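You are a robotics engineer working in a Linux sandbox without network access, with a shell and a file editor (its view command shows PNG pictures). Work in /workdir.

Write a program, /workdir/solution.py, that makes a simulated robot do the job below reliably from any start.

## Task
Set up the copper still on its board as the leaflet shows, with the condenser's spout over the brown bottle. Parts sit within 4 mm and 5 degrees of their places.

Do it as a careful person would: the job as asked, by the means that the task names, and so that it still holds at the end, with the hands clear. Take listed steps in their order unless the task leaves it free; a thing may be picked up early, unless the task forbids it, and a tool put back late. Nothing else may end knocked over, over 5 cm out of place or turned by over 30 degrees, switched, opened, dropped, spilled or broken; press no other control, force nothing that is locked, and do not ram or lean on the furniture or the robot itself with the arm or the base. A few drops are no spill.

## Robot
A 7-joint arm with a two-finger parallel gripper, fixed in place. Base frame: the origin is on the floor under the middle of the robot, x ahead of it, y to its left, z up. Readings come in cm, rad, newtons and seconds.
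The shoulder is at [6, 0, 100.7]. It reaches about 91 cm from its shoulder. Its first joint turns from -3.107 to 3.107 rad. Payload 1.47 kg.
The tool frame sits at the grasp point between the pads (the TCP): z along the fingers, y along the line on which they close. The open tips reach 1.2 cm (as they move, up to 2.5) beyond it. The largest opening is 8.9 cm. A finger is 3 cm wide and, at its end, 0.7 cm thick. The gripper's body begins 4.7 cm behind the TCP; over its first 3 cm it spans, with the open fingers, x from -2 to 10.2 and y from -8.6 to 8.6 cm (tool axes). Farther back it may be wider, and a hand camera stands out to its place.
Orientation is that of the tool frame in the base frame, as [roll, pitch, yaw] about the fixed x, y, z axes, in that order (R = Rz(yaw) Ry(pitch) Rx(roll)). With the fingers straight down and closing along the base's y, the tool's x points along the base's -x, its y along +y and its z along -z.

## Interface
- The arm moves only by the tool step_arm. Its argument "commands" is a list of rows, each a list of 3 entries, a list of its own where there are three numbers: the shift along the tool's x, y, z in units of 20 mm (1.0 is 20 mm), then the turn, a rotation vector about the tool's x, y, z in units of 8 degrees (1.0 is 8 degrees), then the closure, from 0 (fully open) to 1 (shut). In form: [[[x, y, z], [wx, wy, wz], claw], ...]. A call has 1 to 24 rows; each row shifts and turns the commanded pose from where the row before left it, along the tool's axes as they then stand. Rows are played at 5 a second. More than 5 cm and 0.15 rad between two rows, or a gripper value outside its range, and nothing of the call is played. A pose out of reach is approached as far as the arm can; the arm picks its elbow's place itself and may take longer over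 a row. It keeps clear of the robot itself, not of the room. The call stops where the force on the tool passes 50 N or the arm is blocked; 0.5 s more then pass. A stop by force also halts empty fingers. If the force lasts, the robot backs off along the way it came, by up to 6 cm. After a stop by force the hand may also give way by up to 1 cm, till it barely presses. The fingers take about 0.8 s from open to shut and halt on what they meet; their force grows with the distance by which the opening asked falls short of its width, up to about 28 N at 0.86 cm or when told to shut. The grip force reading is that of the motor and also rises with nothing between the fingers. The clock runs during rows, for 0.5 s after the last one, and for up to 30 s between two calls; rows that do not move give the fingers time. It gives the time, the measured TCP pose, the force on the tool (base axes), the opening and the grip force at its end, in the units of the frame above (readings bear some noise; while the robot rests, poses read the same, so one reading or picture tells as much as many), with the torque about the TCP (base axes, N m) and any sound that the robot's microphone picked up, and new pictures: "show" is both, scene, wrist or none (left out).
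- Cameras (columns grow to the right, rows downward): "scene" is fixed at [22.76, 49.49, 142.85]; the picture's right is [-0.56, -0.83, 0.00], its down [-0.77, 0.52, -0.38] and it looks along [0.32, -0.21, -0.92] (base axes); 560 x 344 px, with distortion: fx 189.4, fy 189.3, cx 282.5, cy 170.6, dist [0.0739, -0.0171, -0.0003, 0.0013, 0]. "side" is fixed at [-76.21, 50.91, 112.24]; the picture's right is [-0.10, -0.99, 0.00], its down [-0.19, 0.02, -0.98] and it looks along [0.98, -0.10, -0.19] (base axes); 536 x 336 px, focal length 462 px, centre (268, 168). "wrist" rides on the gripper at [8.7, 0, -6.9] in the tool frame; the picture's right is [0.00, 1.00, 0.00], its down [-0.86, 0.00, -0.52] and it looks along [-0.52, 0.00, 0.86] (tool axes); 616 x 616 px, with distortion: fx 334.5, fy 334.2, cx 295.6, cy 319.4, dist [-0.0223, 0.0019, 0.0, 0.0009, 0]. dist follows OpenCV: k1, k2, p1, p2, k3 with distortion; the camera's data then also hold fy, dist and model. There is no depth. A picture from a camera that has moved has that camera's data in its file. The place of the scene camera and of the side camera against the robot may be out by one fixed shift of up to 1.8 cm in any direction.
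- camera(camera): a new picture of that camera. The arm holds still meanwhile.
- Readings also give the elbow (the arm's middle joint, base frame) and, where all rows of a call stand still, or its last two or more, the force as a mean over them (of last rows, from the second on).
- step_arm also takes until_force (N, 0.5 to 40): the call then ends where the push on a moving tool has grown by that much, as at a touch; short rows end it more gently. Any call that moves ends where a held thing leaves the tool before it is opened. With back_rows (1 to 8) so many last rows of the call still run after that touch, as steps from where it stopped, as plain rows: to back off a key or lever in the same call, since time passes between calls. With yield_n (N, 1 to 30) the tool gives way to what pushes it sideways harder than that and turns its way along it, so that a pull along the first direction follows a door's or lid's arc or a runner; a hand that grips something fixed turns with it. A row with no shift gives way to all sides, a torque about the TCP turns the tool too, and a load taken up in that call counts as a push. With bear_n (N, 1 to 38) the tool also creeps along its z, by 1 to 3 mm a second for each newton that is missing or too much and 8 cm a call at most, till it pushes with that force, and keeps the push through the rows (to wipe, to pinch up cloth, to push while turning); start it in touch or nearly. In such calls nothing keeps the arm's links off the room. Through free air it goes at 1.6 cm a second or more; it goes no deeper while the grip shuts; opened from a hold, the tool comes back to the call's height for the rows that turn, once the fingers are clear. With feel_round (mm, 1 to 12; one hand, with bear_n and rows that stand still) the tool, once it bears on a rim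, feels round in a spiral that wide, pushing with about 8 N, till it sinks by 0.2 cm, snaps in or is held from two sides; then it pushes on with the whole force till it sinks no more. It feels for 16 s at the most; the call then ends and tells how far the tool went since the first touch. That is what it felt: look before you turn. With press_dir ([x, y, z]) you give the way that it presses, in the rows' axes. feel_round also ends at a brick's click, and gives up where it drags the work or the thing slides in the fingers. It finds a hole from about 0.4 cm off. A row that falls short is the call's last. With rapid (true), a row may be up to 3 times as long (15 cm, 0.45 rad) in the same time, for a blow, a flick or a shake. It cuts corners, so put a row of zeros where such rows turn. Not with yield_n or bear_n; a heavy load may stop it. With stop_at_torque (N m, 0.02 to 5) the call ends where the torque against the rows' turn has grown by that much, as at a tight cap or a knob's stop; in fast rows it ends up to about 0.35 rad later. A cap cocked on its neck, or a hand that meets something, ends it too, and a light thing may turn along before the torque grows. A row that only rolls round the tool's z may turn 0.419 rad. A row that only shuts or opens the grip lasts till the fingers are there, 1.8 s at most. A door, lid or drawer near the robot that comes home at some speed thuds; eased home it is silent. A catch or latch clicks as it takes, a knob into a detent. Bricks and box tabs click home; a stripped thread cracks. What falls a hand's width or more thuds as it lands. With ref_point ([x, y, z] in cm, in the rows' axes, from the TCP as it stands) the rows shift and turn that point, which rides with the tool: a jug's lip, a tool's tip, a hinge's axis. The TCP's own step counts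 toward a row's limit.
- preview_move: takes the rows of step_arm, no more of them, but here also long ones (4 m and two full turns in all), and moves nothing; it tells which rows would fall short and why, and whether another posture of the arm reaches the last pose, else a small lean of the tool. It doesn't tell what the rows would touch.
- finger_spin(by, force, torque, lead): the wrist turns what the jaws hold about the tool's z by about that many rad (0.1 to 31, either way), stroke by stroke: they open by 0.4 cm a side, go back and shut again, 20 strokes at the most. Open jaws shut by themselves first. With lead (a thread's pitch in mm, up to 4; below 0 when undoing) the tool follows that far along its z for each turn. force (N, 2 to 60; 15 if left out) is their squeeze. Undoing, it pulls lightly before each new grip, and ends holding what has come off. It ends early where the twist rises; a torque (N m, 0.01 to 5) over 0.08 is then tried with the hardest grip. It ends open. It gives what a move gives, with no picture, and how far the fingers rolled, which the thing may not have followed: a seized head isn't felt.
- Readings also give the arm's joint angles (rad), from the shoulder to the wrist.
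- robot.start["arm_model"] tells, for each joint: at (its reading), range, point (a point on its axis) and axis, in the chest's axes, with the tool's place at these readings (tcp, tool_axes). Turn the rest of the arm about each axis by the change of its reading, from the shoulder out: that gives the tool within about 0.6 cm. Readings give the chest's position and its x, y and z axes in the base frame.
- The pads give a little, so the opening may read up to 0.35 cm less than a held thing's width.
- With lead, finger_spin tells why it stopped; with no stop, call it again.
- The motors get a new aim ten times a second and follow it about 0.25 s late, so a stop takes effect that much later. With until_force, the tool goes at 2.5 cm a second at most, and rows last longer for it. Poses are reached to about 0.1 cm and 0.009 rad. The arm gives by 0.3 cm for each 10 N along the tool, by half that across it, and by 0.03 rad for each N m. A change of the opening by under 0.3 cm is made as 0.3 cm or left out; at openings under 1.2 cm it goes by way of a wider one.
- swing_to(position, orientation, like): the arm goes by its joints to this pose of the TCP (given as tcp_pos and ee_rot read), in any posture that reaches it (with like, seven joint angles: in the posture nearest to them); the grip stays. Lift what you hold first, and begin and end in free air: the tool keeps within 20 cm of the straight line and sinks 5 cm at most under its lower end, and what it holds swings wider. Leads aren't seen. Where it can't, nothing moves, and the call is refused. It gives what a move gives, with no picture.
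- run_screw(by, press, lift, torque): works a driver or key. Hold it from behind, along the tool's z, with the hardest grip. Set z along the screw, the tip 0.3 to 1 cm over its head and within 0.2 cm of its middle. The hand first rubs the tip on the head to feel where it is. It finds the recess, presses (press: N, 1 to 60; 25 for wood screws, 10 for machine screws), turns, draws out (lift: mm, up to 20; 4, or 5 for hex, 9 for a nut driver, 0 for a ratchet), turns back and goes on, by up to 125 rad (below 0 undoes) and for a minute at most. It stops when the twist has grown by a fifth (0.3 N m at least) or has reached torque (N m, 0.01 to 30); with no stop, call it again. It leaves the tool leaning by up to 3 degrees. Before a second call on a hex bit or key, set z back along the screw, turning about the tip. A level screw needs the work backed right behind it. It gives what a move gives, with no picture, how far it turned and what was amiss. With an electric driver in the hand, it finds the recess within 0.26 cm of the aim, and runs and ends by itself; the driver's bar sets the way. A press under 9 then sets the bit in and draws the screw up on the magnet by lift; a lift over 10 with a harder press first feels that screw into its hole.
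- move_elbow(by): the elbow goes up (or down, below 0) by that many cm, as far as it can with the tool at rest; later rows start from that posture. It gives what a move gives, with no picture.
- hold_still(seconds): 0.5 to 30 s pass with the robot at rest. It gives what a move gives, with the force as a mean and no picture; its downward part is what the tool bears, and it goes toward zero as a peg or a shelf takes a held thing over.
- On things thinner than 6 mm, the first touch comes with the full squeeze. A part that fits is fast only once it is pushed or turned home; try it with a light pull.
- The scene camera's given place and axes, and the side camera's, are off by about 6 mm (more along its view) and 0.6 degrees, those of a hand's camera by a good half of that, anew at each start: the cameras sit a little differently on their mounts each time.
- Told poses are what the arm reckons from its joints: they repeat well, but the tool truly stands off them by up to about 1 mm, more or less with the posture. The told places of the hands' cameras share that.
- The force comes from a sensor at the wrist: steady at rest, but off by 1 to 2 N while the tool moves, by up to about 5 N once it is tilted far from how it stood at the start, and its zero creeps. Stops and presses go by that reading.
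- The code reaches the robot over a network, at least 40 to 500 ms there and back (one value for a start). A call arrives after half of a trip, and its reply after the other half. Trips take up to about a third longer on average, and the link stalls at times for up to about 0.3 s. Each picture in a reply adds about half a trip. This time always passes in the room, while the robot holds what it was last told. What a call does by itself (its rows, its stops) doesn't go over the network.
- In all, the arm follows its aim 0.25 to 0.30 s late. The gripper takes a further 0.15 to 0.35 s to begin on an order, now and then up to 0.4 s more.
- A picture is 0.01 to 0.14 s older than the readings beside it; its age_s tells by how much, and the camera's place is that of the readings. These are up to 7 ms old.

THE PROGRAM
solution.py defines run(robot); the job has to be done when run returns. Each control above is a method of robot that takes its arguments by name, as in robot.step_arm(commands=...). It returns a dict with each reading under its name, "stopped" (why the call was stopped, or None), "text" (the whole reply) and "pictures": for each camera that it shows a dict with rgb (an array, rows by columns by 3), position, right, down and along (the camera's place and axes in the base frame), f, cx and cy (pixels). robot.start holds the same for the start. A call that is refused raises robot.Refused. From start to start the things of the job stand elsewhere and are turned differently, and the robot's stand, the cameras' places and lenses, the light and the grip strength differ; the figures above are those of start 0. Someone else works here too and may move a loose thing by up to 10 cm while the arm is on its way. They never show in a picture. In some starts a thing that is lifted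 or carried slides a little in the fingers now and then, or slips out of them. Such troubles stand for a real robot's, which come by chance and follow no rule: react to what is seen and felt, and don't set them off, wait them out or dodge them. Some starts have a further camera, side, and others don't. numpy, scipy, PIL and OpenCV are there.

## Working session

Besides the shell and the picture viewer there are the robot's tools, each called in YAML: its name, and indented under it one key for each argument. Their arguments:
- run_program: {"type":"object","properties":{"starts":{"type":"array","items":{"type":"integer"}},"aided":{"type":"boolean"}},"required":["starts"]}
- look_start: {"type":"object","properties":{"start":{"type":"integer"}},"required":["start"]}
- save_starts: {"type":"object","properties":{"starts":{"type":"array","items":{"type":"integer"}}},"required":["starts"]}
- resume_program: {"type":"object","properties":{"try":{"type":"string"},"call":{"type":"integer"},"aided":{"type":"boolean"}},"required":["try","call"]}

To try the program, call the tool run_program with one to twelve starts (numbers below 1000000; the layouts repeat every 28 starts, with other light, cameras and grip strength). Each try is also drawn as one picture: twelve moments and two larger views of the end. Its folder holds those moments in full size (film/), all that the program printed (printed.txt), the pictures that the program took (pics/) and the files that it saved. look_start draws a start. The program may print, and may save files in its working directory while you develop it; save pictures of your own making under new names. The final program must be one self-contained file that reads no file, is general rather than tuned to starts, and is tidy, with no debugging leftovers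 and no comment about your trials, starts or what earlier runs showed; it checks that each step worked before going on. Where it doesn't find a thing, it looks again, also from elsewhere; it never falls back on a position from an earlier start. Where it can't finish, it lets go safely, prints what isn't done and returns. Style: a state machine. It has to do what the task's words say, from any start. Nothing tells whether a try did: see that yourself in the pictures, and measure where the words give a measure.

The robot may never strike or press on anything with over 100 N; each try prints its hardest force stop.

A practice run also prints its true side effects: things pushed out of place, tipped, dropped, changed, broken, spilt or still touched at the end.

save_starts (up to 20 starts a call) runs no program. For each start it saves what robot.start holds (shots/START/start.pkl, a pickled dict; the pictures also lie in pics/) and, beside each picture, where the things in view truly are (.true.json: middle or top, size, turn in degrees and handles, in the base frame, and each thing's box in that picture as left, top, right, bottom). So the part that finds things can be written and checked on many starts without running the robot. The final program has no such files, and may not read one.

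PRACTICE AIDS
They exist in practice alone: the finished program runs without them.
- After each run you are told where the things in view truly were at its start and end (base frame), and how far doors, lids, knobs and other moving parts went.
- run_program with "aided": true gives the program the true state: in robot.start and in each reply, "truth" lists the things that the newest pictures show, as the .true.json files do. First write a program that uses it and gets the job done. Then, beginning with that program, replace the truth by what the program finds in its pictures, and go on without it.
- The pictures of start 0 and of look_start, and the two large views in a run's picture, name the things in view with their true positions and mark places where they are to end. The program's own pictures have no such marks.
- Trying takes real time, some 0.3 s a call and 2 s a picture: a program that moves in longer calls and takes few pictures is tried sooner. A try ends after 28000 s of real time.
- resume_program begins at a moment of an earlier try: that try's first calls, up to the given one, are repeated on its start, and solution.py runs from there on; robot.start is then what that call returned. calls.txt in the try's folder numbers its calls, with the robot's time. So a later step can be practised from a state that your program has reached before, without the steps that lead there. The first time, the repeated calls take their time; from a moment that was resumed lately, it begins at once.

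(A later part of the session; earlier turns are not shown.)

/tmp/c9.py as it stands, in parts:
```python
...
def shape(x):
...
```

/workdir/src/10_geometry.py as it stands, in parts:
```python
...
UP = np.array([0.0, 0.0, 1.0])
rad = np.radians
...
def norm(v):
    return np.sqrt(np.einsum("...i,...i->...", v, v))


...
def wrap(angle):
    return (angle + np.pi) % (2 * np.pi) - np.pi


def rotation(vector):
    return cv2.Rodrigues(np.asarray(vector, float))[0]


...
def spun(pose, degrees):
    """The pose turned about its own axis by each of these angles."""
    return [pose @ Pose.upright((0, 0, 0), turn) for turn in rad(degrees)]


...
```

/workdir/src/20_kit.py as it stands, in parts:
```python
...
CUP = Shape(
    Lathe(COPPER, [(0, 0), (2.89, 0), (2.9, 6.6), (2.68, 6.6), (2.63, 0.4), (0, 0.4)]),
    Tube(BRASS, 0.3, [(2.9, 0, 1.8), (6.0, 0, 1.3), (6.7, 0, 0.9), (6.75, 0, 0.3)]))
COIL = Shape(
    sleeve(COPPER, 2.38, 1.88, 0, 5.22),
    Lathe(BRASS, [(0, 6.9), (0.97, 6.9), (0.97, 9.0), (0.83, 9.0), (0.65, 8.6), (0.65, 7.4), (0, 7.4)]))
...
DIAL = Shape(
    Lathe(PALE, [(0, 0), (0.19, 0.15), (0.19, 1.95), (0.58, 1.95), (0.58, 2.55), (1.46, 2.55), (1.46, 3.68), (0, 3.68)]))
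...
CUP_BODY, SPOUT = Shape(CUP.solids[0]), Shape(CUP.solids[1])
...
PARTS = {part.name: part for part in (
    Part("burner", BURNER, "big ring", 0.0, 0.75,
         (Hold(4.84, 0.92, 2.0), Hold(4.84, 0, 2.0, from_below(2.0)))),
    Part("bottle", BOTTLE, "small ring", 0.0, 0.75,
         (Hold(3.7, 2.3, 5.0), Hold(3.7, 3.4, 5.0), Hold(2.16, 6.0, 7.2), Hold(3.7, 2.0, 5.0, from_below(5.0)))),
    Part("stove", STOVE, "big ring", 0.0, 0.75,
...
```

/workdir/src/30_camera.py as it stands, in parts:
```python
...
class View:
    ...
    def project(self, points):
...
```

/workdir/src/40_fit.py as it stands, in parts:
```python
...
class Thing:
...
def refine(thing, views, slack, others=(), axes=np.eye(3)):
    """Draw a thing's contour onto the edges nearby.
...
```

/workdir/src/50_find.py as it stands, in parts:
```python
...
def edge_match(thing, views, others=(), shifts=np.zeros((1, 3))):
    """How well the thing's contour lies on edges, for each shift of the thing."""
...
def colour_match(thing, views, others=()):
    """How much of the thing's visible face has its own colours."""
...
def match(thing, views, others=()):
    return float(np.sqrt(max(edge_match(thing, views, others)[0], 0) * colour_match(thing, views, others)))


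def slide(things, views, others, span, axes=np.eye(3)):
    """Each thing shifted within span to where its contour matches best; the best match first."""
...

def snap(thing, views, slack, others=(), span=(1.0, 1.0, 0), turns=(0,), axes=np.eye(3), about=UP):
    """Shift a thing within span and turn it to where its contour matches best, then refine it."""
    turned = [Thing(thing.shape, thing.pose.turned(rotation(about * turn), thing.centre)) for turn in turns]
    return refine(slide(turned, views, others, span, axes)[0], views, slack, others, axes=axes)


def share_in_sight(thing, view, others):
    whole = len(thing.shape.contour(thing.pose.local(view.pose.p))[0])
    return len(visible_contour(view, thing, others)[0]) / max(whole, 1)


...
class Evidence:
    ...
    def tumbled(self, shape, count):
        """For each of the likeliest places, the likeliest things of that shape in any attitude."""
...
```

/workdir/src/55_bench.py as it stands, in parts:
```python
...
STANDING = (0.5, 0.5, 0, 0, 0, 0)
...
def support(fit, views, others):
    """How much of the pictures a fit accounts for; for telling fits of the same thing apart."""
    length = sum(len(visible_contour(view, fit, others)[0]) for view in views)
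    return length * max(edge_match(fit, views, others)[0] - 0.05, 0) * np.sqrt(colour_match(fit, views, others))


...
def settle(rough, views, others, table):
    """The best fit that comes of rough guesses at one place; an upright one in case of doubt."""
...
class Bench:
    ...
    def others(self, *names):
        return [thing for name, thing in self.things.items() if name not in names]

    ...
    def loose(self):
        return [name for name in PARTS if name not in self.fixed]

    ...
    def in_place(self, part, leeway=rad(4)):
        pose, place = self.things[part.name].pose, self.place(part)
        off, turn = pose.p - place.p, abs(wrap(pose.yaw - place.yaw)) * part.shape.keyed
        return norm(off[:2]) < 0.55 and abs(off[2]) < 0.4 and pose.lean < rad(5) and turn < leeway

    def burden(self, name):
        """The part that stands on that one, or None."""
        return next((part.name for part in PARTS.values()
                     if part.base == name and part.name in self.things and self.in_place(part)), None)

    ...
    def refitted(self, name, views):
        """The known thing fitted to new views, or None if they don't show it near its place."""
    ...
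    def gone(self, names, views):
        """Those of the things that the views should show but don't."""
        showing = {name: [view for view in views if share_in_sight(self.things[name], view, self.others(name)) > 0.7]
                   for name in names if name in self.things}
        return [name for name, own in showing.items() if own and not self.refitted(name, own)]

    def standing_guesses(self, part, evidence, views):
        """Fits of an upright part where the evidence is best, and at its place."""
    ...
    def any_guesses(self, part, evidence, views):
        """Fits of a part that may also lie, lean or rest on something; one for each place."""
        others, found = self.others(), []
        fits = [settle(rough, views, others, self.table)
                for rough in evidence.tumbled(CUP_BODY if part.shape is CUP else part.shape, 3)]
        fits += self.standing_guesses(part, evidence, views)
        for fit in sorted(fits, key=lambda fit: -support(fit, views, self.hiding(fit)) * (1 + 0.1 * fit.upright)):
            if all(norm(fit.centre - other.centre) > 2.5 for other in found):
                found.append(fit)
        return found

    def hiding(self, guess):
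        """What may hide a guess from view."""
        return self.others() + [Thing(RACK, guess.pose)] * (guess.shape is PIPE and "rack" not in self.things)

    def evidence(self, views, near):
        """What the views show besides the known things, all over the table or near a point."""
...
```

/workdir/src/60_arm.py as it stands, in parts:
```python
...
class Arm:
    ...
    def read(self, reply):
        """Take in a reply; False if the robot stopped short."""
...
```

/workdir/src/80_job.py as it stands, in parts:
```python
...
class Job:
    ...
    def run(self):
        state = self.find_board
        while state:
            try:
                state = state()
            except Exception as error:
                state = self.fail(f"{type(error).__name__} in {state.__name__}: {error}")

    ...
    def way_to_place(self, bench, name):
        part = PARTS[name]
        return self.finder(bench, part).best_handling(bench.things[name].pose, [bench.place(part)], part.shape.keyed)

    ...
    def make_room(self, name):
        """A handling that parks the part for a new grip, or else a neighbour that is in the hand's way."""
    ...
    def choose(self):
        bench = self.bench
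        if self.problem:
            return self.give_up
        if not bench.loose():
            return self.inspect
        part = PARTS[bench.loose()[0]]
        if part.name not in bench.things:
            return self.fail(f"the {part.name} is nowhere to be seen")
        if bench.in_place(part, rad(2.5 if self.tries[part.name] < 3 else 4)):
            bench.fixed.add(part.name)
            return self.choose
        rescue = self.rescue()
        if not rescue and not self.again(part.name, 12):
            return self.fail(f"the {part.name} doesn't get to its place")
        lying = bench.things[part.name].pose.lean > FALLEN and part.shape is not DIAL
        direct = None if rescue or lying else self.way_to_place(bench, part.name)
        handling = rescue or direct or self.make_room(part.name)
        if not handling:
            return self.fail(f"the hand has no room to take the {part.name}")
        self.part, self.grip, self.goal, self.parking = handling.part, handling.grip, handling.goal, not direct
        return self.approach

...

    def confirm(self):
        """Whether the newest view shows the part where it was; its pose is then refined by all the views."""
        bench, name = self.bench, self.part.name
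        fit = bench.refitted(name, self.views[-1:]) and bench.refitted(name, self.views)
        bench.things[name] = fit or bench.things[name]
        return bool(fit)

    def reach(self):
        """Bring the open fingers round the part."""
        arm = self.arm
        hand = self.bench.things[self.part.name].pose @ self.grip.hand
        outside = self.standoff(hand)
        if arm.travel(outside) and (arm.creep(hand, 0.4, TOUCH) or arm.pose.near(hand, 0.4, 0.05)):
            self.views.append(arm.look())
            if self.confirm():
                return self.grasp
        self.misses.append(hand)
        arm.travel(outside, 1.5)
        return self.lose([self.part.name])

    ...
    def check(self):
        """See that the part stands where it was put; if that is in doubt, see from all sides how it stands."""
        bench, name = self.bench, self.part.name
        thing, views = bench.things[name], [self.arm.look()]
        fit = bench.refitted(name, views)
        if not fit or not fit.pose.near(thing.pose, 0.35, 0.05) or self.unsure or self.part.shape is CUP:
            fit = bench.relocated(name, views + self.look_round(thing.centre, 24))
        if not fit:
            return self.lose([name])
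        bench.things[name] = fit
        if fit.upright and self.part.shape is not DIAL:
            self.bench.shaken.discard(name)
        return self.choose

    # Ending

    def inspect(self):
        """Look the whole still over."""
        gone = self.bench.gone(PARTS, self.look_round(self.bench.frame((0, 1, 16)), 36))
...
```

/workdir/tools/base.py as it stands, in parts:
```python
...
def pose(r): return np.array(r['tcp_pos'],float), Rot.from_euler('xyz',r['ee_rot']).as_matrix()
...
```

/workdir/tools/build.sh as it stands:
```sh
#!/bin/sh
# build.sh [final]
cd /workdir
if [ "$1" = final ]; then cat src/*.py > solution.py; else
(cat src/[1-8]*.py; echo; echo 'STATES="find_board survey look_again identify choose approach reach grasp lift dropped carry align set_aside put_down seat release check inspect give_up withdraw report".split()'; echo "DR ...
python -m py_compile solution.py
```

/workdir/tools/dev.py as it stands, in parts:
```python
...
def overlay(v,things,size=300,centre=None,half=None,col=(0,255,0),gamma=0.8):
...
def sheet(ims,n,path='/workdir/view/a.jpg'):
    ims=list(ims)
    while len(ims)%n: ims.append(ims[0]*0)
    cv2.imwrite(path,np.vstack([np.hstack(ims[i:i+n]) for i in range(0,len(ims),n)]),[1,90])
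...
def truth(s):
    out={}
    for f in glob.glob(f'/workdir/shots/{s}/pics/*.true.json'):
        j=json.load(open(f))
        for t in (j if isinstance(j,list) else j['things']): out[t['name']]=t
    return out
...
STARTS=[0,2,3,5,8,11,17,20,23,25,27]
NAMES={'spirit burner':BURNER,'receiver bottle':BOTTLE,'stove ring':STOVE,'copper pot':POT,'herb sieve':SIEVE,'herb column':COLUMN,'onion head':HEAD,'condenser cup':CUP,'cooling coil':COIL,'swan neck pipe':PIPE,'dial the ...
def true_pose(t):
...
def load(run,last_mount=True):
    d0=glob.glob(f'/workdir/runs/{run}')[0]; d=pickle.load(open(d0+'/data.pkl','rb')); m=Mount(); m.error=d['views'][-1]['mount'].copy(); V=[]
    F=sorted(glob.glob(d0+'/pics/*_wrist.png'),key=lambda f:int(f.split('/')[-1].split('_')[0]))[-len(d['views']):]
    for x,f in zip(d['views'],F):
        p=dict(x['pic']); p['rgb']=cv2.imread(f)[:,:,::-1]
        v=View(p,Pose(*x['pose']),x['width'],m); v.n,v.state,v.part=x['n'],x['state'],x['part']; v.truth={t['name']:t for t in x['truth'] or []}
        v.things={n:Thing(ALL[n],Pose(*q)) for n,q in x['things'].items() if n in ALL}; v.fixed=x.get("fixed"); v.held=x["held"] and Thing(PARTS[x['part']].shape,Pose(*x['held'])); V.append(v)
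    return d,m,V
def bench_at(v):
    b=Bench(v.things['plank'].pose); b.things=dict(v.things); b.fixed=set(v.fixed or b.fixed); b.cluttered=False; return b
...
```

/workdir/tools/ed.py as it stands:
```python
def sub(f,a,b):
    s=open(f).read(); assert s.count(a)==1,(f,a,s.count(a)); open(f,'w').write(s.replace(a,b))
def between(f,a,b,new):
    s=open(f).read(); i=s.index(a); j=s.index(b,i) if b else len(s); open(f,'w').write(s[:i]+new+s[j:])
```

```bash
cd /workdir; cat > /tmp/e3.py <<'EOF'
exec(open('/workdir/tools/ed.py').read())
sub('src/80_job.py','''        direct = None if rescue or lying else self.way_to_place(bench, part.name)
        handling = rescue or direct or self.make_room(part.name)
''','''        burden = bench.burden(part.name)
        direct = None if rescue or lying or burden else self.way_to_place(bench, part.name)
        handling = rescue or direct or self.make_room(burden or part.name)
''')
sub('src/80_job.py','''        if fit.upright and self.part.shape is not DIAL:
            self.bench.shaken.discard(name)
        return self.choose
''','''        if fit.upright and self.part.shape is not DIAL:
            bench.shaken.discard(name)
        if self.part.shape is COIL and not self.parking:  # it may have turned the cup
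            bench.things["cup"] = bench.refitted("cup", views) or bench.things["cup"]
            if not bench.in_place(PARTS["cup"]):
                bench.fixed.discard("cup")
        return self.choose
''')
EOF
python /tmp/e3.py; cat > /tmp/d17.py <<'EOF'
exec(open('/workdir/tools/dev.py').read())
from multiprocessing import Pool
def one(run):
    d,m,V=load(run.split('/')[-1]); out=[]; n=0; t0=time.time()
    for a,v,c in zip(V,V[1:],V[2:]):
        if v.state=='approach' and a.state=='approach' and c.state=='reach':
            b=bench_at(v); g=b.gone(b.loose(),[v]); n+=1
            if g: out.append((v.n,v.part,g))
    groups={}; cup=[]
    for v in V:
        if v.state=='check' and v.part in('cup',): groups.setdefault('cupcheck',[]).append(v)
        if v.state=='check' and v.part in('coil',): groups['coilcheck']=[v]
        if v.state in('approach','reach') and v.part in('cup',): groups.setdefault('appr',[]).append(v)
    for k,vs in groups.items():
        b=bench_at(vs[-1]); t=[v.truth['condenser cup'] for v in vs if 'condenser cup' in v.truth][-1]; c=b.things['cup']
        err=lambda p:np.degrees(wrap(p.yaw-rad(t['yaw']))); es=[]
        for turn in (0,7,-7):
            b.things['cup']=Thing(CUP,spun(c.pose,[turn])[0]); fit=b.refitted('cup',vs); es.append('%.1f'%err(fit.pose) if fit else 'None')
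        cup.append(k[:5]+' '+' '.join(es))
    return run.split('/')[-1],n,out,' | '.join(cup)
if __name__=='__main__':
    for r in Pool(2).imap(one,sorted(glob.glob('/workdir/runs/02[034]*'))): print(*r)
EOF
OMP_NUM_THREADS=1 python /tmp/d17.py
```

```text
020_start4 14 [] appr -1.2 -1.2 -1.2 | cupch -0.6 -0.6 -0.6 | coilc -0.8 -0.8 -0.8
023_start14 13 [] appr -0.9 -0.9 -0.9 | cupch -0.9 -0.9 -0.9 | coilc -0.6 -0.6 -0.6
024_start10 11 [] appr 1.0 1.0 1.0 | cupch 0.0 0.1 -0.0 | coilc -0.3 -0.3 -0.3
024_start11 12 [] appr -2.3 -1.2 -1.0 | cupch 0.5 0.5 0.5 | coilc -0.3 -0.3 -0.3
024_start15 11 [] appr -0.5 -0.5 -0.5 | cupch 0.1 0.0 0.1 | coilc -0.0 -0.0 0.0
024_start16 12 [] appr -0.4 -0.4 -0.4 | cupch 0.1 0.1 0.1 | coilc -0.4 -0.4 -0.4
024_start17 11 [] appr 0.1 0.2 0.2 | cupch 0.6 0.6 0.6 | coilc -0.0 0.0 0.0
024_start18 14 [(49, 'bottle', ['coil'])] coilc 0.4 0.3 0.3 | appr -2.0 -2.0 -2.0 | cupch -0.0 -0.0 -0.0
024_start6 11 [] appr -0.5 -0.5 -0.4 | cupch -0.2 -0.2 -0.2 | coilc -0.6 -0.6 -0.6
024_start8 15 [] appr -0.2 -0.2 -0.3 | cupch 0.8 0.8 0.8 | coilc -0.9 -0.9 -0.9
```

```bash
cd /workdir; grep -n -B8 -A10 "#102" runs/024_start16/log.txt | cut -c1-260; grep -n -B3 -A6 "reach  .*look_again" runs/024_start11/log.txt | cut -c1-200
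```

```text
40-  90   187s release   cpu  0.0 -> check 
41-  91   187s check     cpu  0.2 -> choose stove lean 0 err [-0.08 -0.01 -0.13] tilt 0 yaw 177 at [0.15 7.36 1.6 ]
42-  91   187s choose    cpu  0.0 -> choose 
43-  91   187s choose    cpu  0.5 -> approach pot h0 t10 hand [55. 10. -0.]
44-  95   193s approach  cpu  1.0 -> reach pot lean 0 err [-0.03 -0.01 -0.13] tilt 0 yaw -79 at [-4.68 19.15  0.  ]
45-  98   199s reach     cpu  0.3 -> grasp pot lean 0 err [-0.03 -0.02 -0.13] tilt 0 yaw -79 at [-4.68 19.14  0.  ]
46- 100   202s grasp     cpu  0.0 -> lift w 5.59
47- 101   204s lift      cpu  0.0 -> carry 
48:    #102 step_arm until None off [-0.13 -0.01 -0.04] F [-0.5  0.3 -0.1] w 4.61 foot 10.43 | stopped in row 5: the held thing left the tool; the commanded pose is now the measured one
49- 102   206s carry     cpu  0.6 -> dropped 
50- 103   207s dropped   cpu  0.0 -> look_again  missing ['pot']
51-    #110 swing [ 1.42 -0.28 -0.31] -> [ 1.1  -0.27  0.01]
52- 112   222s look_again cpu  1.9 -> identify 
53- 112   222s identify  cpu  5.7 -> choose missing [] fallen []
54- 112   222s choose    cpu  0.5 -> approach pot h0 t10 hand [55. 10. -0.]
55- 118   241s approach  cpu  2.4 -> reach pot lean 0 err [-0.03 -0.04 -0.13] tilt 0 yaw -78 at [-3.85 19.13  0.  ]
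56- 121   247s reach     cpu  0.3 -> grasp pot lean 0 err [-0.03 -0.02 -0.13] tilt 0 yaw -78 at [-3.84 19.14  0.  ]
57- 123   250s grasp     cpu  0.0 -> lift w 5.64
58- 124   252s lift      cpu  0.0 -> carry 
65- 136   283s choose    cpu  0.0 -> choose 
66- 136   283s choose    cpu  1.0 -> approach sieve h1 t0 hand [24.  0. -0.]
67- 140   291s approach  cpu  1.0 -> reach sieve lean 0 err [ 0.02 -0.05 -0.08] tilt 0 yaw -18 at [-9.81 -0.6   0.  ]
68: 144   300s reach     cpu  0.2 -> look_again  missing ['sieve']
69- 152   314s look_again cpu  1.8 -> identify 
70- 152   314s identify  cpu  3.6 -> choose missing [] fallen []
71- 152   314s choose    cpu  1.1 -> approach sieve h1 t10 hand [47. 10. -0.]
72-    #153 swing [ 1.62 -0.07 -0.58] -> [ 1.3  -0.06 -0.27]
73-    #158 swing [0.69 0.06 0.52] -> [1.02 0.05 0.19]
74- 160   335s approach  cpu  1.8 -> reach sieve lean 0 err [ 0.08 -0.06  0.15] tilt 0 yaw 35 at [-9.77 -0.65  0.23]
```

```bash
cd /workdir; sed -n 75,90p runs/024_start11/log.txt | cut -c1-200; cat > /tmp/d18.py <<'EOF'
exec(open('/workdir/tools/dev.py').read())
d,m,V=load('024_start11'); ims=[]
for c in d['calls']:
    if 140<c['n']<146: print(c['n'],c['state'],c['rows'],c['pose'][0],c['aim'][0],c['force'],c['stopped'])
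for v in V:
    if v.n in (138,140,143,160,163):
        b=bench_at(v); t=b.things['sieve']; f=snap(t,[v],STANDING,b.others('sieve'),(0.5,0.5,0)); o=b.others('sieve')
        print(v.n,'match %.2f edge %.2f colour %.2f share %.2f'%(match(f,[v],o),edge_match(f,[v],o)[0],colour_match(f,[v],o),share_in_sight(t,v,o)),v.truth['herb sieve']['centre'],f.pose.p)
        ims.append(overlay(v,[(f.shape,f.pose)],240)); ims.append(overlay(v,[(f.shape,f.pose)],240,col=(0,0,0))*0+overlay(v,[],240,centre=v.project(f.centre),half=np.ptp(v.project(f.pose(f.shape.skin)),axis=0).max()*0.62))
sheet(ims[::2]+ims[1::2],len(ims)//2)
EOF
OMP_NUM_THREADS=1 python /tmp/d18.py
```

```text
 163   341s reach     cpu  0.3 -> grasp sieve lean 0 err [ 0.06 -0.05  0.15] tilt 0 yaw 35 at [-9.78 -0.63  0.23]
 165   344s grasp     cpu  0.0 -> lift w 1.36
 166   346s lift      cpu  0.0 -> carry 
 171   352s carry     cpu  0.6 -> align 
 171   352s align     cpu  0.5 -> seat sieve lean 0 err [-0.04  0.02  0.17] tilt 0 yaw 34 | pot lean 0 err [ 0.04  0.01 -0.08] tilt 0 yaw -162
    #175 step_arm until 7.0 off [0.12 0.09 0.83] F [-0.3  0.1  0.3] w 1.36 foot 12.23 | stopped in row 21: touch; the commanded pose now lies on the row's line, as far along as the tool got
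 175   364s seat      cpu  0.2 -> release off [0.12 0.09 0.23]
 177   368s release   cpu  0.0 -> check 
 178   368s check     cpu  0.1 -> choose sieve lean 0 err [ 0.01 -0.09 -0.08] tilt 0 yaw 35 at [-0.1   7.33 12.  ]
 178   368s choose    cpu  0.0 -> choose 
 178   368s choose    cpu  0.2 -> approach column h0 t0 hand [104.   0.  -0.]
 183   377s approach  cpu  0.8 -> reach column lean 0 err [ 0.06 -0.09 -0.08] tilt 0 yaw 24 at [ 9.55 14.39  0.  ]
 186   383s reach     cpu  0.2 -> grasp column lean 0 err [ 0.07 -0.1  -0.08] tilt 0 yaw 24 at [ 9.55 14.38  0.  ]
 188   386s grasp     cpu  0.0 -> lift w 5.64
 189   388s lift      cpu  0.0 -> carry 
 194   396s carry     cpu  0.5 -> align 
141 reach 3 [31.36 37.15 83.8 ] [31.42 37.15 83.86] [0.0, -0.3, -0.5] None
142 reach 16 [31.39 37.19 77.8 ] [31.42 37.15 77.86] [-0.2, 0.0, -0.4] None
144 reach 6 [31.38 37.15 83.77] [31.42 37.15 83.86] [0.0, 0.1, -0.5] None
145 look_again 3 [31.37 37.14 83.75] [31.42 37.15 83.86] [0.0, -0.1, -0.4] None
138 match 0.59 edge 0.41 colour 0.85 share 1.00 [31.4, 37.2, 74.8] [31.46 37.14 72.92]
140 match 0.59 edge 0.41 colour 0.84 share 1.00 [31.4, 37.2, 74.8] [31.4  37.15 72.92]
143 match 0.00 edge 0.00 colour 0.00 share 0.00 [31.4, 37.2, 74.8] [30.98 36.71 72.92]
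160 match 0.53 edge 0.36 colour 0.79 share 1.00 [31.4, 37.2, 74.8] [31.42 37.14 73.15]
163 match 0.51 edge 0.31 colour 0.83 share 0.85 [31.4, 37.2, 74.8] [31.41 37.18 73.15]
```

View /workdir/view/a.jpg

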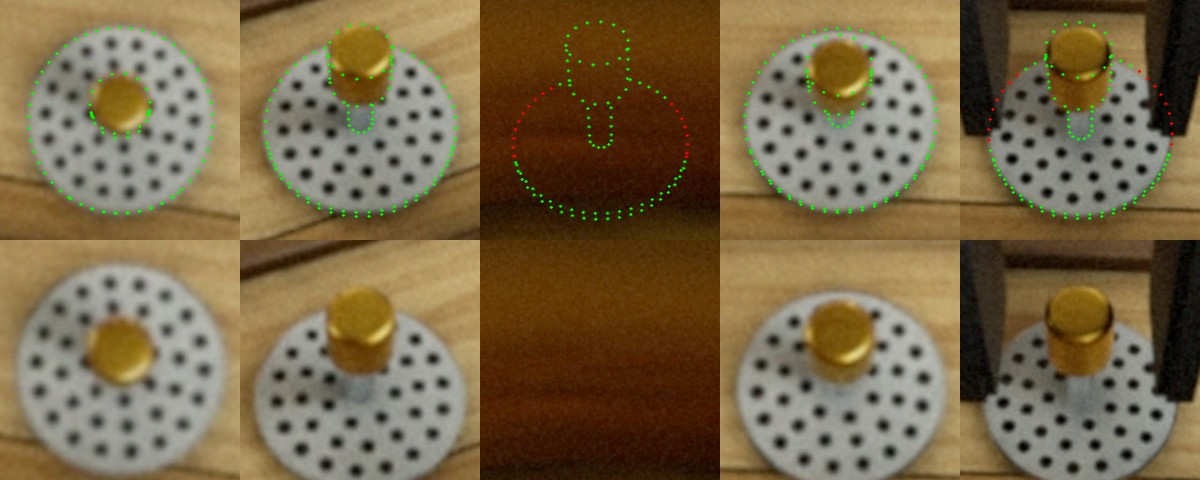

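```bash
cd /workdir; cat > /tmp/e4.py <<'EOF'
exec(open('/workdir/tools/ed.py').read())
between('src/80_job.py','    def confirm(self):','    def reach(self):','''    def confirm(self):
        """False if the newest view shows that the part isn't where it was; else all the views refine its pose."""
        bench, name = self.bench, self.part.name
        hidden = share_in_sight(bench.things[name], self.views[-1], bench.others(name)) < 0.2
        fit = (hidden or bench.refitted(name, self.views[-1:])) and bench.refitted(name, self.views)
        bench.things[name] = fit or bench.things[name]
        return bool(fit)

''')
between('src/55_bench.py','        fits = [settle(rough, views, others, self.table)','            if all(norm(fit.centre','''        fits = [(1.0, settle(rough, views, others, self.table))
                for rough in evidence.tumbled(CUP_BODY if part.shape is CUP else part.shape, 3)]
        fits += [(1.1, fit) for fit in self.standing_guesses(part, evidence, views)]
        for _, fit in sorted(fits, key=lambda each: -each[0] * support(each[1], views, self.hiding(each[1]))):
''')
sub('src/50_find.py','''def snap(thing, views, slack, others=(), span=(1.0, 1.0, 0), turns=(0,), axes=np.eye(3), about=UP):''','''def snap(thing, views, slack, others=(), span=(1.0, 1.0, 0), turns=(0,)):''')
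sub('src/50_find.py','''rotation(about * turn), thing.centre)) for turn in turns]
    return refine(slide(turned, views, others, span, axes)[0], views, slack, others, axes=axes)''','''rotation(UP * turn), thing.centre)) for turn in turns]
    return refine(slide(turned, views, others, span)[0], views, slack, others)''')
EOF
python /tmp/e4.py; grep -n "snap(" src/*.py | cut -c1-170; tools/build.sh
```

```text
src/50_find.py:47:def snap(thing, views, slack, others=(), span=(1.0, 1.0, 0), turns=(0,)):
src/55_bench.py:75:    righted = snap(righted, views, PERCHED, others, (0.6, 0.6, 0.3))
src/55_bench.py:195:        self.set_leaflet(snap(self.things["leaflet"], views, (0.5, 0.5, 0, 0, 0, 0.03), [board],
src/55_bench.py:202:        fit = snap(thing, views, slack, others, (0.5, 0.5, 0))
src/55_bench.py:227:            fits = [snap(thing, views, STANDING_KEYED, self.hiding(thing), turns=rad([-3, 0, 3]))
src/55_bench.py:233:            fits = [snap(thing, views, STANDING, known) for thing in rough]
src/55_bench.py:235:            fits.append(snap(Thing(shape, self.place(part)), views, STANDING, known, span=(0.3, 0.3, 0)))
```

run_program:
  starts: [18]
  aided: true

```text
start 18: the program ran to its end; ended at 603 s after 347 calls; force stops 0; side effects: none; picture: runs/025_start18/film.png
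truly, at the start (base frame, cm): spirit burner middle [47.1, 22.8, 75.1], turned -67.0 degrees; stove ring middle [63.0, 32.8, 75.8], turned -95.0 degrees; copper pot middle [48.3, 36.3, 76.9], turned 38.0 degrees; herb sieve middle [54.8, 8.7, 74.8], turned 116.0 degrees; herb column middle [76.2, 29.5, 75.6], turned -110.0 degrees; onion head middle [73.2, 38.6, 76.6], turned -94.0 degrees; receiver bottle middle [59.9, -21.9, 76.6], turned 39.0 degrees; condenser cup middle [50.4, -13.5, 76.3], turned -122.0 degrees; cooling coil middle [60.8, -13.0, 77.5], turned 40.0 degrees; swan neck pipe middle [47.8, 9.9, 79.7], turned -90.0 degrees; dial thermometer middle [54.4, -3.4, 74.8], turned 21.0 degrees
truly, at the end (base frame, cm): spirit burner middle [63.2, 17.0, 76.7], turned -67.0 degrees; stove ring middle [63.4, 17.0, 77.4], turned -94.0 degrees; copper pot middle [63.3, 17.1, 83.3], turned 39.0 degrees; herb sieve middle [63.2, 17.1, 86.8], turned 116.0 degrees; herb column middle [63.2, 17.0, 88.8], turned -120.0 degrees; onion head middle [63.1, 17.0, 94.0], turned -115.0 degrees; receiver bottle middle [63.2, -1.2, 78.2], turned 59.0 degrees; condenser cup middle [63.3, 3.5, 86.0], turned -90.0 degrees; cooling coil middle [63.3, 5.5, 87.6], turned 40.0 degrees; swan neck pipe middle [63.2, 11.2, 96.4], turned -89.0 degrees; dial thermometer middle [63.1, 15.4, 102.1], turned 21.0 degrees
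truly, parts that move: kettle lid turns from 0 (shut) to 82 (open) degrees: -0 at the start, -0 to -0 on the way, -0 at the end; kettle switch turns from 0 (shut) to 14 (open) degrees: 0 at the start, 0 to 0 on the way, 0 at the end; top sink unit drawer slides from 0 (shut) to 475 (open) mm: 0 at the start, 0 to 0 on the way, 0 at the end
The still is set up.
```

run_program:
  starts: [19,21,22,23,24,25,26,27]
  aided: true

```text
start 19: the program ran to its end; ended at 603 s after 320 calls; force stops 0; side effects: none; picture: runs/026_start19/film.png
truly, at the start (base frame, cm): spirit burner middle [27.7, 38.3, 75.1], turned -147.0 degrees; stove ring middle [32.1, 57.4, 75.8], turned -48.0 degrees; copper pot middle [21.8, 47.9, 76.9], turned 51.0 degrees; herb sieve middle [32.3, 32.7, 74.8], turned -139.0 degrees; herb column middle [34.5, 45.8, 75.6], turned 134.0 degrees; onion head middle [43.1, 64.3, 76.6], turned -67.0 degrees; receiver bottle middle [69.1, 22.3, 76.6], turned 46.0 degrees; condenser cup middle [63.1, 10.0, 76.3], turned -90.0 degrees; cooling coil middle [55.4, 21.8, 77.5], turned 55.0 degrees; swan neck pipe middle [40.9, 26.7, 79.7], turned -45.0 degrees; dial thermometer middle [45.3, 32.0, 74.8], turned -101.0 degrees
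truly, at the end (base frame, cm): spirit burner middle [46.9, 42.7, 76.7], turned -147.0 degrees; stove ring middle [47.0, 42.7, 77.4], turned -49.0 degrees; copper pot middle [46.9, 42.7, 83.3], turned 51.0 degrees; herb sieve middle [46.9, 42.6, 86.8], turned 171.0 degrees; herb column middle [46.9, 42.7, 88.8], turned 134.0 degrees; onion head middle [46.9, 42.7, 94.0], turned -87.0 degrees; receiver bottle middle [59.6, 29.7, 78.2], turned 37.0 degrees; condenser cup middle [56.4, 33.1, 86.0], turned -44.0 degrees; cooling coil middle [55.0, 34.6, 87.6], turned 55.0 degrees; swan neck pipe middle [50.9, 38.7, 96.4], turned -45.0 degrees; dial thermometer middle [48.0, 41.8, 102.1], turned -107.0 degrees
truly, parts that move: kettle lid turns from 0 (shut) to 82 (open) degrees: -0 at the start, -0 to -0 on the way, -0 at the end; kettle switch turns from 0 (shut) to 14 (open) degrees: 0 at the start, 0 to 0 on the way, 0 at the end
The still is set up.

start 21: the program ran to its end; ended at 629 s after 349 calls; force stops 0; side effects: none; picture: runs/026_start21/film.png
truly, at the start (base frame, cm): spirit burner middle [17.5, 46.0, 75.1], turned -103.0 degrees; stove ring middle [21.1, 67.0, 75.8], turned -45.0 degrees; copper pot middle [12.8, 57.8, 76.9], turned -52.0 degrees; herb sieve middle [26.4, 50.8, 74.8], turned 28.0 degrees; herb column middle [37.1, 68.9, 75.6], turned 100.0 degrees; onion head middle [28.3, 75.2, 76.6], turned -117.0 degrees; receiver bottle middle [63.4, 21.3, 76.6], turned 117.0 degrees; condenser cup middle [50.4, 17.3, 76.3], turned -55.0 degrees; cooling coil middle [53.0, 28.3, 77.5], turned -21.0 degrees; swan neck pipe middle [30.3, 37.3, 79.7], turned -45.0 degrees; dial thermometer middle [43.2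, 25.0, 74.8], turned 105.0 degrees; mug middle [66.5, -14.2, 95.7], turned -45.0 degrees; kettle switch middle [77.8, -5.3, 94.8], turned to 0.0 degrees (shut 0.0, open 14.0); kettle base middle [80.8, 5.5, 92.1], turned -45.0 degrees; kettle lid middle [81.0, 5.3, 112.5], turned to -0.0 degrees (shut 0.0, open 82.0); kettle middle [83.0, 3.3, 102.4], turned -45.0 degrees
truly, at the end (base frame, cm): spirit burner middle [36.4, 53.3, 76.7], turned -103.0 degrees; stove ring middle [36.3, 53.2, 77.4], turned -45.0 degrees; copper pot middle [36.4, 53.3, 83.3], turned -53.0 degrees; herb sieve middle [36.3, 53.3, 86.8], turned 38.0 degrees; herb column middle [36.3, 53.2, 88.8], turned 100.0 degrees; onion head middle [36.3, 53.2, 94.0], turned -137.0 degrees; receiver bottle middle [49.1, 40.4, 78.2], turned -23.0 degrees; condenser cup middle [45.9, 43.7, 86.0], turned -45.0 degrees; cooling coil middle [44.4, 45.2, 87.6], turned -21.0 degrees; swan neck pipe middle [40.5, 49.2, 96.4], turned -45.0 degrees; dial thermometer middle [37.4, 52.1, 102.1], turned 100.0 degrees
truly, parts that move: kettle switch turns from 0 (shut) to 14 (open) degrees: 0 at the start, 0 to 0 on the way, 0 at the end; kettle lid turns from 0 (shut) to 82 (open) degrees: -0 at the start, -0 to -0 on the way, -0 at the end; top sink unit drawer slides from 0 (shut) to 475 (open) mm: 0 at the start, 0 to 0 on the way, 0 at the end
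The still is set up.

start 22: the program ran to its end; ended at 595 s after 338 calls; force stops 0; side effects: none; picture: runs/026_start22/film.png
truly, at the start (base frame, cm): spirit burner middle [49.6, -3.9, 75.1], turned 54.0 degrees; stove ring middle [57.8, 22.3, 75.8], turned -102.0 degrees; copper pot middle [45.2, 25.8, 76.9], turned 169.0 degrees; herb sieve middle [45.0, 8.3, 74.8], turned -30.0 degrees; herb column middle [48.9, -12.4, 75.6], turned -95.0 degrees; onion head middle [71.5, 15.2, 76.6], turned -85.0 degrees; receiver bottle middle [59.8, -33.6, 76.6], turned 69.0 degrees; condenser cup middle [46.3, -34.9, 76.3], turned -165.0 degrees; cooling coil middle [52.4, -25.9, 77.5], turned 17.0 degrees; swan neck pipe middle [42.8, -5.1, 79.7], turned -90.0 degrees; dial thermometer middle [41.3, -24.9, 74.8], turned -156.0 degrees
truly, at the end (base frame, cm): spirit burner middle [58.3, 1.9, 76.7], turned 84.0 degrees; stove ring middle [58.4, 2.0, 77.4], turned -103.0 degrees; copper pot middle [58.5, 2.0, 83.3], turned 168.0 degrees; herb sieve middle [58.6, 2.0, 86.8], turned 10.0 degrees; herb column middle [58.5, 2.0, 88.8], turned -95.0 degrees; onion head middle [58.5, 2.0, 94.0], turned -115.0 degrees; receiver bottle middle [58.2, -16.3, 78.2], turned 164.0 degrees; condenser cup middle [58.4, -11.6, 86.0], turned -90.0 degrees; cooling coil middle [58.6, -9.5, 87.6], turned 17.0 degrees; swan neck pipe middle [58.5, -3.7, 96.4], turned -90.0 degrees; dial thermometer middle [58.5, 0.6, 102.1], turned -156.0 degrees
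truly, parts that move: kettle lid turns from 0 (shut) to 82 (open) degrees: -0 at the start, -0 to -0 on the way, -0 at the end; kettle switch turns from 0 (shut) to 14 (open) degrees: 0 at the start, 0 to 0 on the way, 0 at the end
The still is set up.

start 23: the program ran to its end; ended at 573 s after 314 calls; force stops 0; side effects: none; picture: runs/026_start23/film.png
truly, at the start (base frame, cm): spirit burner middle [25.0, 43.5, 75.1], turned 147.0 degrees; stove ring middle [15.2, 67.5, 75.8], turned -53.0 degrees; copper pot middle [5.0, 59.0, 76.9], turned -40.0 degrees; herb sieve middle [17.1, 47.1, 74.8], turned 24.0 degrees; herb column middle [34.2, 70.9, 75.6], turned -39.0 degrees; onion head middle [21.7, 76.9, 76.6], turned -54.0 degrees; receiver bottle middle [51.5, 21.3, 76.6], turned 81.0 degrees; condenser cup middle [38.1, 25.4, 76.3], turned 43.0 degrees; cooling coil middle [52.7, 31.6, 77.5], turned 147.0 degrees; swan neck pipe middle [23.2, 37.3, 79.7], turned -45.0 degrees; dial thermometer middle [34.8, 35.6, 74.8], turned 108.0 degrees; mug middle [59.4, -14.2, 95.7], turned -45.0 degrees; kettle lid middle [74.0, 5.3, 112.5], turned to -0.0 degrees (shut 0.0, open 82.0); kettle switch middle [70.8, -5.3, 94.8], turned to 0.0 degrees (shut 0.0, open 14.0); kettle middle [75.9, 3.3, 102.4], turned -45.0 degrees; kettle base middle [73.7, 5.5, 92.1], turned -45.0 degrees
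truly, at the end (base frame, cm): spirit burner middle [29.3, 53.3, 76.7], turned 177.0 degrees; stove ring middle [29.3, 53.3, 77.4], turned -53.0 degrees; copper pot middle [29.3, 53.3, 83.3], turned -40.0 degrees; herb sieve middle [29.3, 53.4, 86.8], turned 5.0 degrees; herb column middle [29.2, 53.4, 88.8], turned -98.0 degrees; onion head middle [29.3, 53.3, 94.0], turned -104.0 degrees; receiver bottle middle [42.1, 40.4, 78.2], turned 101.0 degrees; condenser cup middle [38.8, 43.8, 86.0], turned -44.0 degrees; cooling coil middle [37.4, 45.2, 87.6], turned 147.0 degrees; swan neck pipe middle [33.4, 49.3, 96.4], turned -45.0 degrees; dial thermometer middle [30.3, 52.3, 102.1], turned 113.0 degrees
truly, parts that move: kettle lid turns from 0 (shut) to 82 (open) degrees: -0 at the start, -0 to -0 on the way, -0 at the end; kettle switch turns from 0 (shut) to 14 (open) degrees: 0 at the start, 0 to 0 on the way, 0 at the end
The still is set up.

start 24: the program ran to its end; ended at 566 s after 320 calls; force stops 0; side effects: none; picture: runs/026_start24/film.png
truly, at the start (base frame, cm): spirit burner middle [22.2, 39.6, 75.1], turned 137.0 degrees; stove ring middle [10.6, 66.0, 75.8], turned -48.0 degrees; copper pot middle [5.2, 53.5, 76.9], turned 58.0 degrees; herb sieve middle [28.0, 33.6, 74.8], turned -151.0 degrees; herb column middle [17.7, 49.3, 75.6], turned -164.0 degrees; onion head middle [26.5, 61.0, 76.6], turned -33.0 degrees; receiver bottle middle [36.5, 27.0, 76.6], turned -86.0 degrees; condenser cup middle [32.0, 18.4, 76.3], turned 152.0 degrees; cooling coil middle [51.8, 16.0, 77.5], turned 137.0 degrees; swan neck pipe middle [23.2, 30.2, 79.7], turned -45.0 degrees; dial thermometer middle [42.5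, 29.2, 74.8], turned -139.0 degrees
truly, at the end (base frame, cm): spirit burner middle [29.3, 46.3, 76.7], turned 177.0 degrees; stove ring middle [29.3, 46.2, 77.4], turned -48.0 degrees; copper pot middle [29.4, 46.3, 83.3], turned 59.0 degrees; herb sieve middle [29.4, 46.3, 86.8], turned -151.0 degrees; herb column middle [29.4, 46.4, 88.8], turned 176.0 degrees; onion head middle [29.4, 46.3, 94.0], turned -53.0 degrees; receiver bottle middle [42.2, 33.3, 78.2], turned -16.0 degrees; condenser cup middle [38.8, 36.7, 86.0], turned -45.0 degrees; cooling coil middle [37.4, 38.1, 87.6], turned 147.0 degrees; swan neck pipe middle [33.5, 42.2, 96.4], turned -45.0 degrees; dial thermometer middle [30.5, 45.2, 102.1], turned -144.0 degrees; still leaflet middle [51.8, 43.6, 87.5], turned -44.0 degrees
truly, parts that move: kettle lid turns from 0 (shut) to 82 (open) degrees: -0 at the start, -0 to -0 on the way, -0 at the end; kettle switch turns from 0 (shut) to 14 (open) degrees: 0 at the start, 0 to 0 on the way, 0 at the end
The still is set up.

start 25: the program ran to its end; ended at 571 s after 315 calls; force stops 0; side effects: none; picture: runs/026_start25/film.png
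truly, at the start (base frame, cm): spirit burner middle [41.2, 42.3, 75.1], turned -163.0 degrees; stove ring middle [30.1, 62.6, 75.8], turned -136.0 degrees; copper pot middle [19.8, 55.5, 76.9], turned 129.0 degrees; herb sieve middle [31.6, 45.1, 74.8], turned -79.0 degrees; herb column middle [48.6, 66.1, 75.6], turned 79.0 degrees; onion head middle [41.6, 73.6, 76.6], turned -40.0 degrees; receiver bottle middle [49.9, 33.7, 76.6], turned -66.0 degrees; condenser cup middle [64.4, 17.3, 76.3], turned 26.0 degrees; cooling coil middle [66.5, 33.3, 77.5], turned 35.0 degrees; swan neck pipe middle [40.9, 33.8, 79.7], turned -45.0 degrees; dial thermometer middle [59.2, 29.8, 74.8], turned 67.0 degrees; still leaflet middle [70.8, 45.3, 87.5], turned -44.0 degrees
truly, at the end (base frame, cm): spirit burner middle [46.9, 49.7, 76.7], turned 167.0 degrees; stove ring middle [46.9, 49.8, 77.4], turned -136.0 degrees; copper pot middle [46.9, 49.7, 83.3], turned 129.0 degrees; herb sieve middle [46.8, 49.7, 86.8], turned -49.0 degrees; herb column middle [46.8, 49.7, 88.8], turned 79.0 degrees; onion head middle [46.8, 49.7, 94.0], turned -49.0 degrees; receiver bottle middle [59.7, 36.9, 78.2], turned 4.0 degrees; condenser cup middle [56.6, 40.2, 86.0], turned -44.0 degrees; cooling coil middle [55.1, 41.8, 87.6], turned 36.0 degrees; swan neck pipe middle [51.0, 45.8, 96.4], turned -44.0 degrees; dial thermometer middle [47.9, 48.8, 102.1], turned 72.0 degrees
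truly, parts that move: kettle lid turns from 0 (shut) to 82 (open) degrees: -0 at the start, -0 to -0 on the way, -0 at the end; kettle switch turns from 0 (shut) to 14 (open) degrees: 0 at the start, 0 to 0 on the way, 0 at the end
The still is set up.

start 26: the program ran to its end; ended at 770 s after 409 calls; force stops 0; side effects: none; picture: runs/026_start26/film.png
truly, at the start (base frame, cm): spirit burner middle [16.6, 39.2, 75.1], turned 103.0 degrees; stove ring middle [38.1, 64.9, 75.8], turned 56.0 degrees; copper pot middle [15.9, 54.9, 76.9], turned -62.0 degrees; herb sieve middle [24.1, 43.2, 74.8], turned 9.0 degrees; herb column middle [31.0, 56.4, 75.6], turned 12.0 degrees; onion head middle [23.2, 65.3, 76.6], turned 47.0 degrees; receiver bottle middle [31.6, 35.7, 76.6], turned 138.0 degrees; condenser cup middle [49.9, 17.6, 76.3], turned -139.0 degrees; cooling coil middle [63.8, 22.1, 77.5], turned 38.0 degrees; swan neck pipe middle [30.3, 30.2, 79.7], turned -45.0 degrees; dial thermometer middle [37.8, 16.9, 74.8], turned -118.0 degrees; still leaflet middle [60.6, 42.2, 87.5], turned -45.0 degrees; mug middle [66.5, -21.2, 95.7], turned -45.0 degrees; kettle base middle [80.8, -1.6, 92.1], turned -45.0 degrees; kettle lid middle [81.0, -1.8, 112.5], turned to -0.0 degrees (shut 0.0, open 82.0); kettle middle [83.0, -3.8, 102.4], turned -45.0 degrees
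truly, at the end (base frame, cm): spirit burner middle [36.3, 46.2, 76.7], turned 103.0 degrees; stove ring middle [36.3, 46.2, 77.4], turned -56.0 degrees; copper pot middle [36.5, 46.2, 83.3], turned -61.0 degrees; herb sieve middle [36.5, 46.3, 86.8], turned 47.0 degrees; herb column middle [36.4, 46.2, 88.8], turned 163.0 degrees; onion head middle [36.4, 46.3, 94.0], turned 48.0 degrees; receiver bottle middle [49.1, 33.3, 78.2], turned 47.0 degrees; condenser cup middle [46.0, 36.7, 86.0], turned -45.0 degrees; cooling coil middle [44.5, 38.2, 87.6], turned 58.0 degrees; swan neck pipe middle [40.4, 42.3, 96.4], turned -45.0 degrees; dial thermometer middle [37.5, 45.3, 102.1], turned -125.0 degrees
truly, parts that move: kettle lid turns from 0 (shut) to 82 (open) degrees: -0 at the start, -0 to -0 on the way, -0 at the end; kettle switch turns from 0 (shut) to 14 (open) degrees: 0 at the start, 0 to 0 on the way, 0 at the end
The still is set up.

start 27: the program ran to its end; ended at 697 s after 340 calls; force stops 0; side effects: none; picture: runs/026_start27/film.png
truly, at the start (base frame, cm): spirit burner middle [65.0, 30.3, 75.1], turned -91.0 degrees; stove ring middle [54.5, 33.5, 75.8], turned -104.0 degrees; copper pot middle [39.9, 24.1, 76.9], turned -104.0 degrees; herb sieve middle [43.3, 6.9, 74.8], turned -115.0 degrees; herb column middle [71.1, 21.0, 75.6], turned 100.0 degrees; onion head middle [61.6, 20.9, 76.6], turned -166.0 degrees; receiver bottle middle [50.8, -26.0, 76.6], turned -91.0 degrees; condenser cup middle [38.7, -21.1, 76.3], turned 64.0 degrees; cooling coil middle [48.5, -18.3, 77.5], turned 156.0 degrees; swan neck pipe middle [37.8, 4.9, 79.7], turned -90.0 degrees; dial thermometer middle [45.4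, -6.6, 74.8], turned -3.0 degrees; still leaflet middle [67.7, -8.0, 87.5], turned -90.0 degrees
truly, at the end (base frame, cm): spirit burner middle [53.3, 12.1, 76.7], turned -91.0 degrees; stove ring middle [53.2, 12.0, 77.4], turned -105.0 degrees; copper pot middle [53.2, 12.1, 83.3], turned -105.0 degrees; herb sieve middle [53.3, 12.1, 86.8], turned -114.0 degrees; herb column middle [53.3, 12.1, 88.8], turned -20.0 degrees; onion head middle [53.3, 12.1, 94.0], turned 174.0 degrees; receiver bottle middle [53.2, -6.1, 78.2], turned -70.0 degrees; condenser cup middle [53.4, -1.6, 86.0], turned -90.0 degrees; cooling coil middle [53.2, 0.5, 87.6], turned 155.0 degrees; swan neck pipe middle [53.2, 6.3, 96.4], turned -90.0 degrees; dial thermometer middle [53.3, 10.6, 102.1], turned -3.0 degrees; still leaflet middle [67.7, -8.0, 87.5], turned -90.0 degrees
truly, parts that move: kettle lid turns from 0 (shut) to 82 (open) degrees: -0 at the start, -0 to -0 on the way, -0 at the end; kettle switch turns from 0 (shut) to 14 (open) degrees: 0 at the start, 0 to 0 on the way, 0 at the end
The still is set up.
```

```bash
cd /workdir; python tools/brief.py 025 20; python tools/brief.py 026 20
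```

```text
== 025_start18 calls 347 t 603 swings 7 The still is set up.
150 column approach>choose column lean 0 err [-0.09  0.05 -0.05] tilt 0 yaw 110 at [13.03 19.84  0.  ]
== 026_start19 calls 320 t 603 swings 9 The still is set up.
== 026_start21 calls 349 t 629 swings 13 The still is set up.
== 026_start22 calls 338 t 595 swings 17 The still is set up.
57 bottle approach>look_again  missing ['bottle']
== 026_start23 calls 314 t 573 swings 9 The still is set up.
66 bottle align>seat refit [-0.17  0.03  0.04] bottle lean 0 err [ 0.13 -0.08 -0.13] tilt 0 yaw -36
== 026_start24 calls 320 t 566 swings 16 The still is set up.
== 026_start25 calls 315 t 571 swings 7 The still is set up.
== 026_start26 calls 409 t 770 swings 16 The still is set up.
7  find_board>find_board 
94 bottle align>seat refit [-0.17 -0.02 -0.08] bottle lean 0 err [-0.08  0.1   0.04] tilt 0 yaw -93
119 stove align>seat refit [ 0.18  0.04 -0.1 ] stove lean 0 err [0.14 0.11 0.06] tilt 1 yaw -9
179 sieve check>choose sieve lean 0 err [ 0.08  0.15 -0.06] tilt 0 yaw 38 at [ 0.12  7.27 12.  ]
#190 off [-0.06  0.05  0.  ] F [ 0.3  0.1 -0.6] w 4.61 foot 14.73 | heard: thud / the held thing left the tool
200 column identify>choose missing [] fallen [('column', 91)]
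200 column choose>approach column PARK>0 h0 t-70 hand [33. 21. -7.]
#220 until 4.0 off [0.03 0.02 1.02] F [-1.   0.5 -0.2] w 5.64 foot 0.02 | touch
#237 off [-8.15  2.51 -0.75] F [ 0.   0.  -0.6] w 4.56 foot 15.95 | heard: thud / the held thing left the tool
== 026_start27 calls 340 t 696 swings 20 The still is set up.
81 stove approach>look_again  missing ['stove']
```

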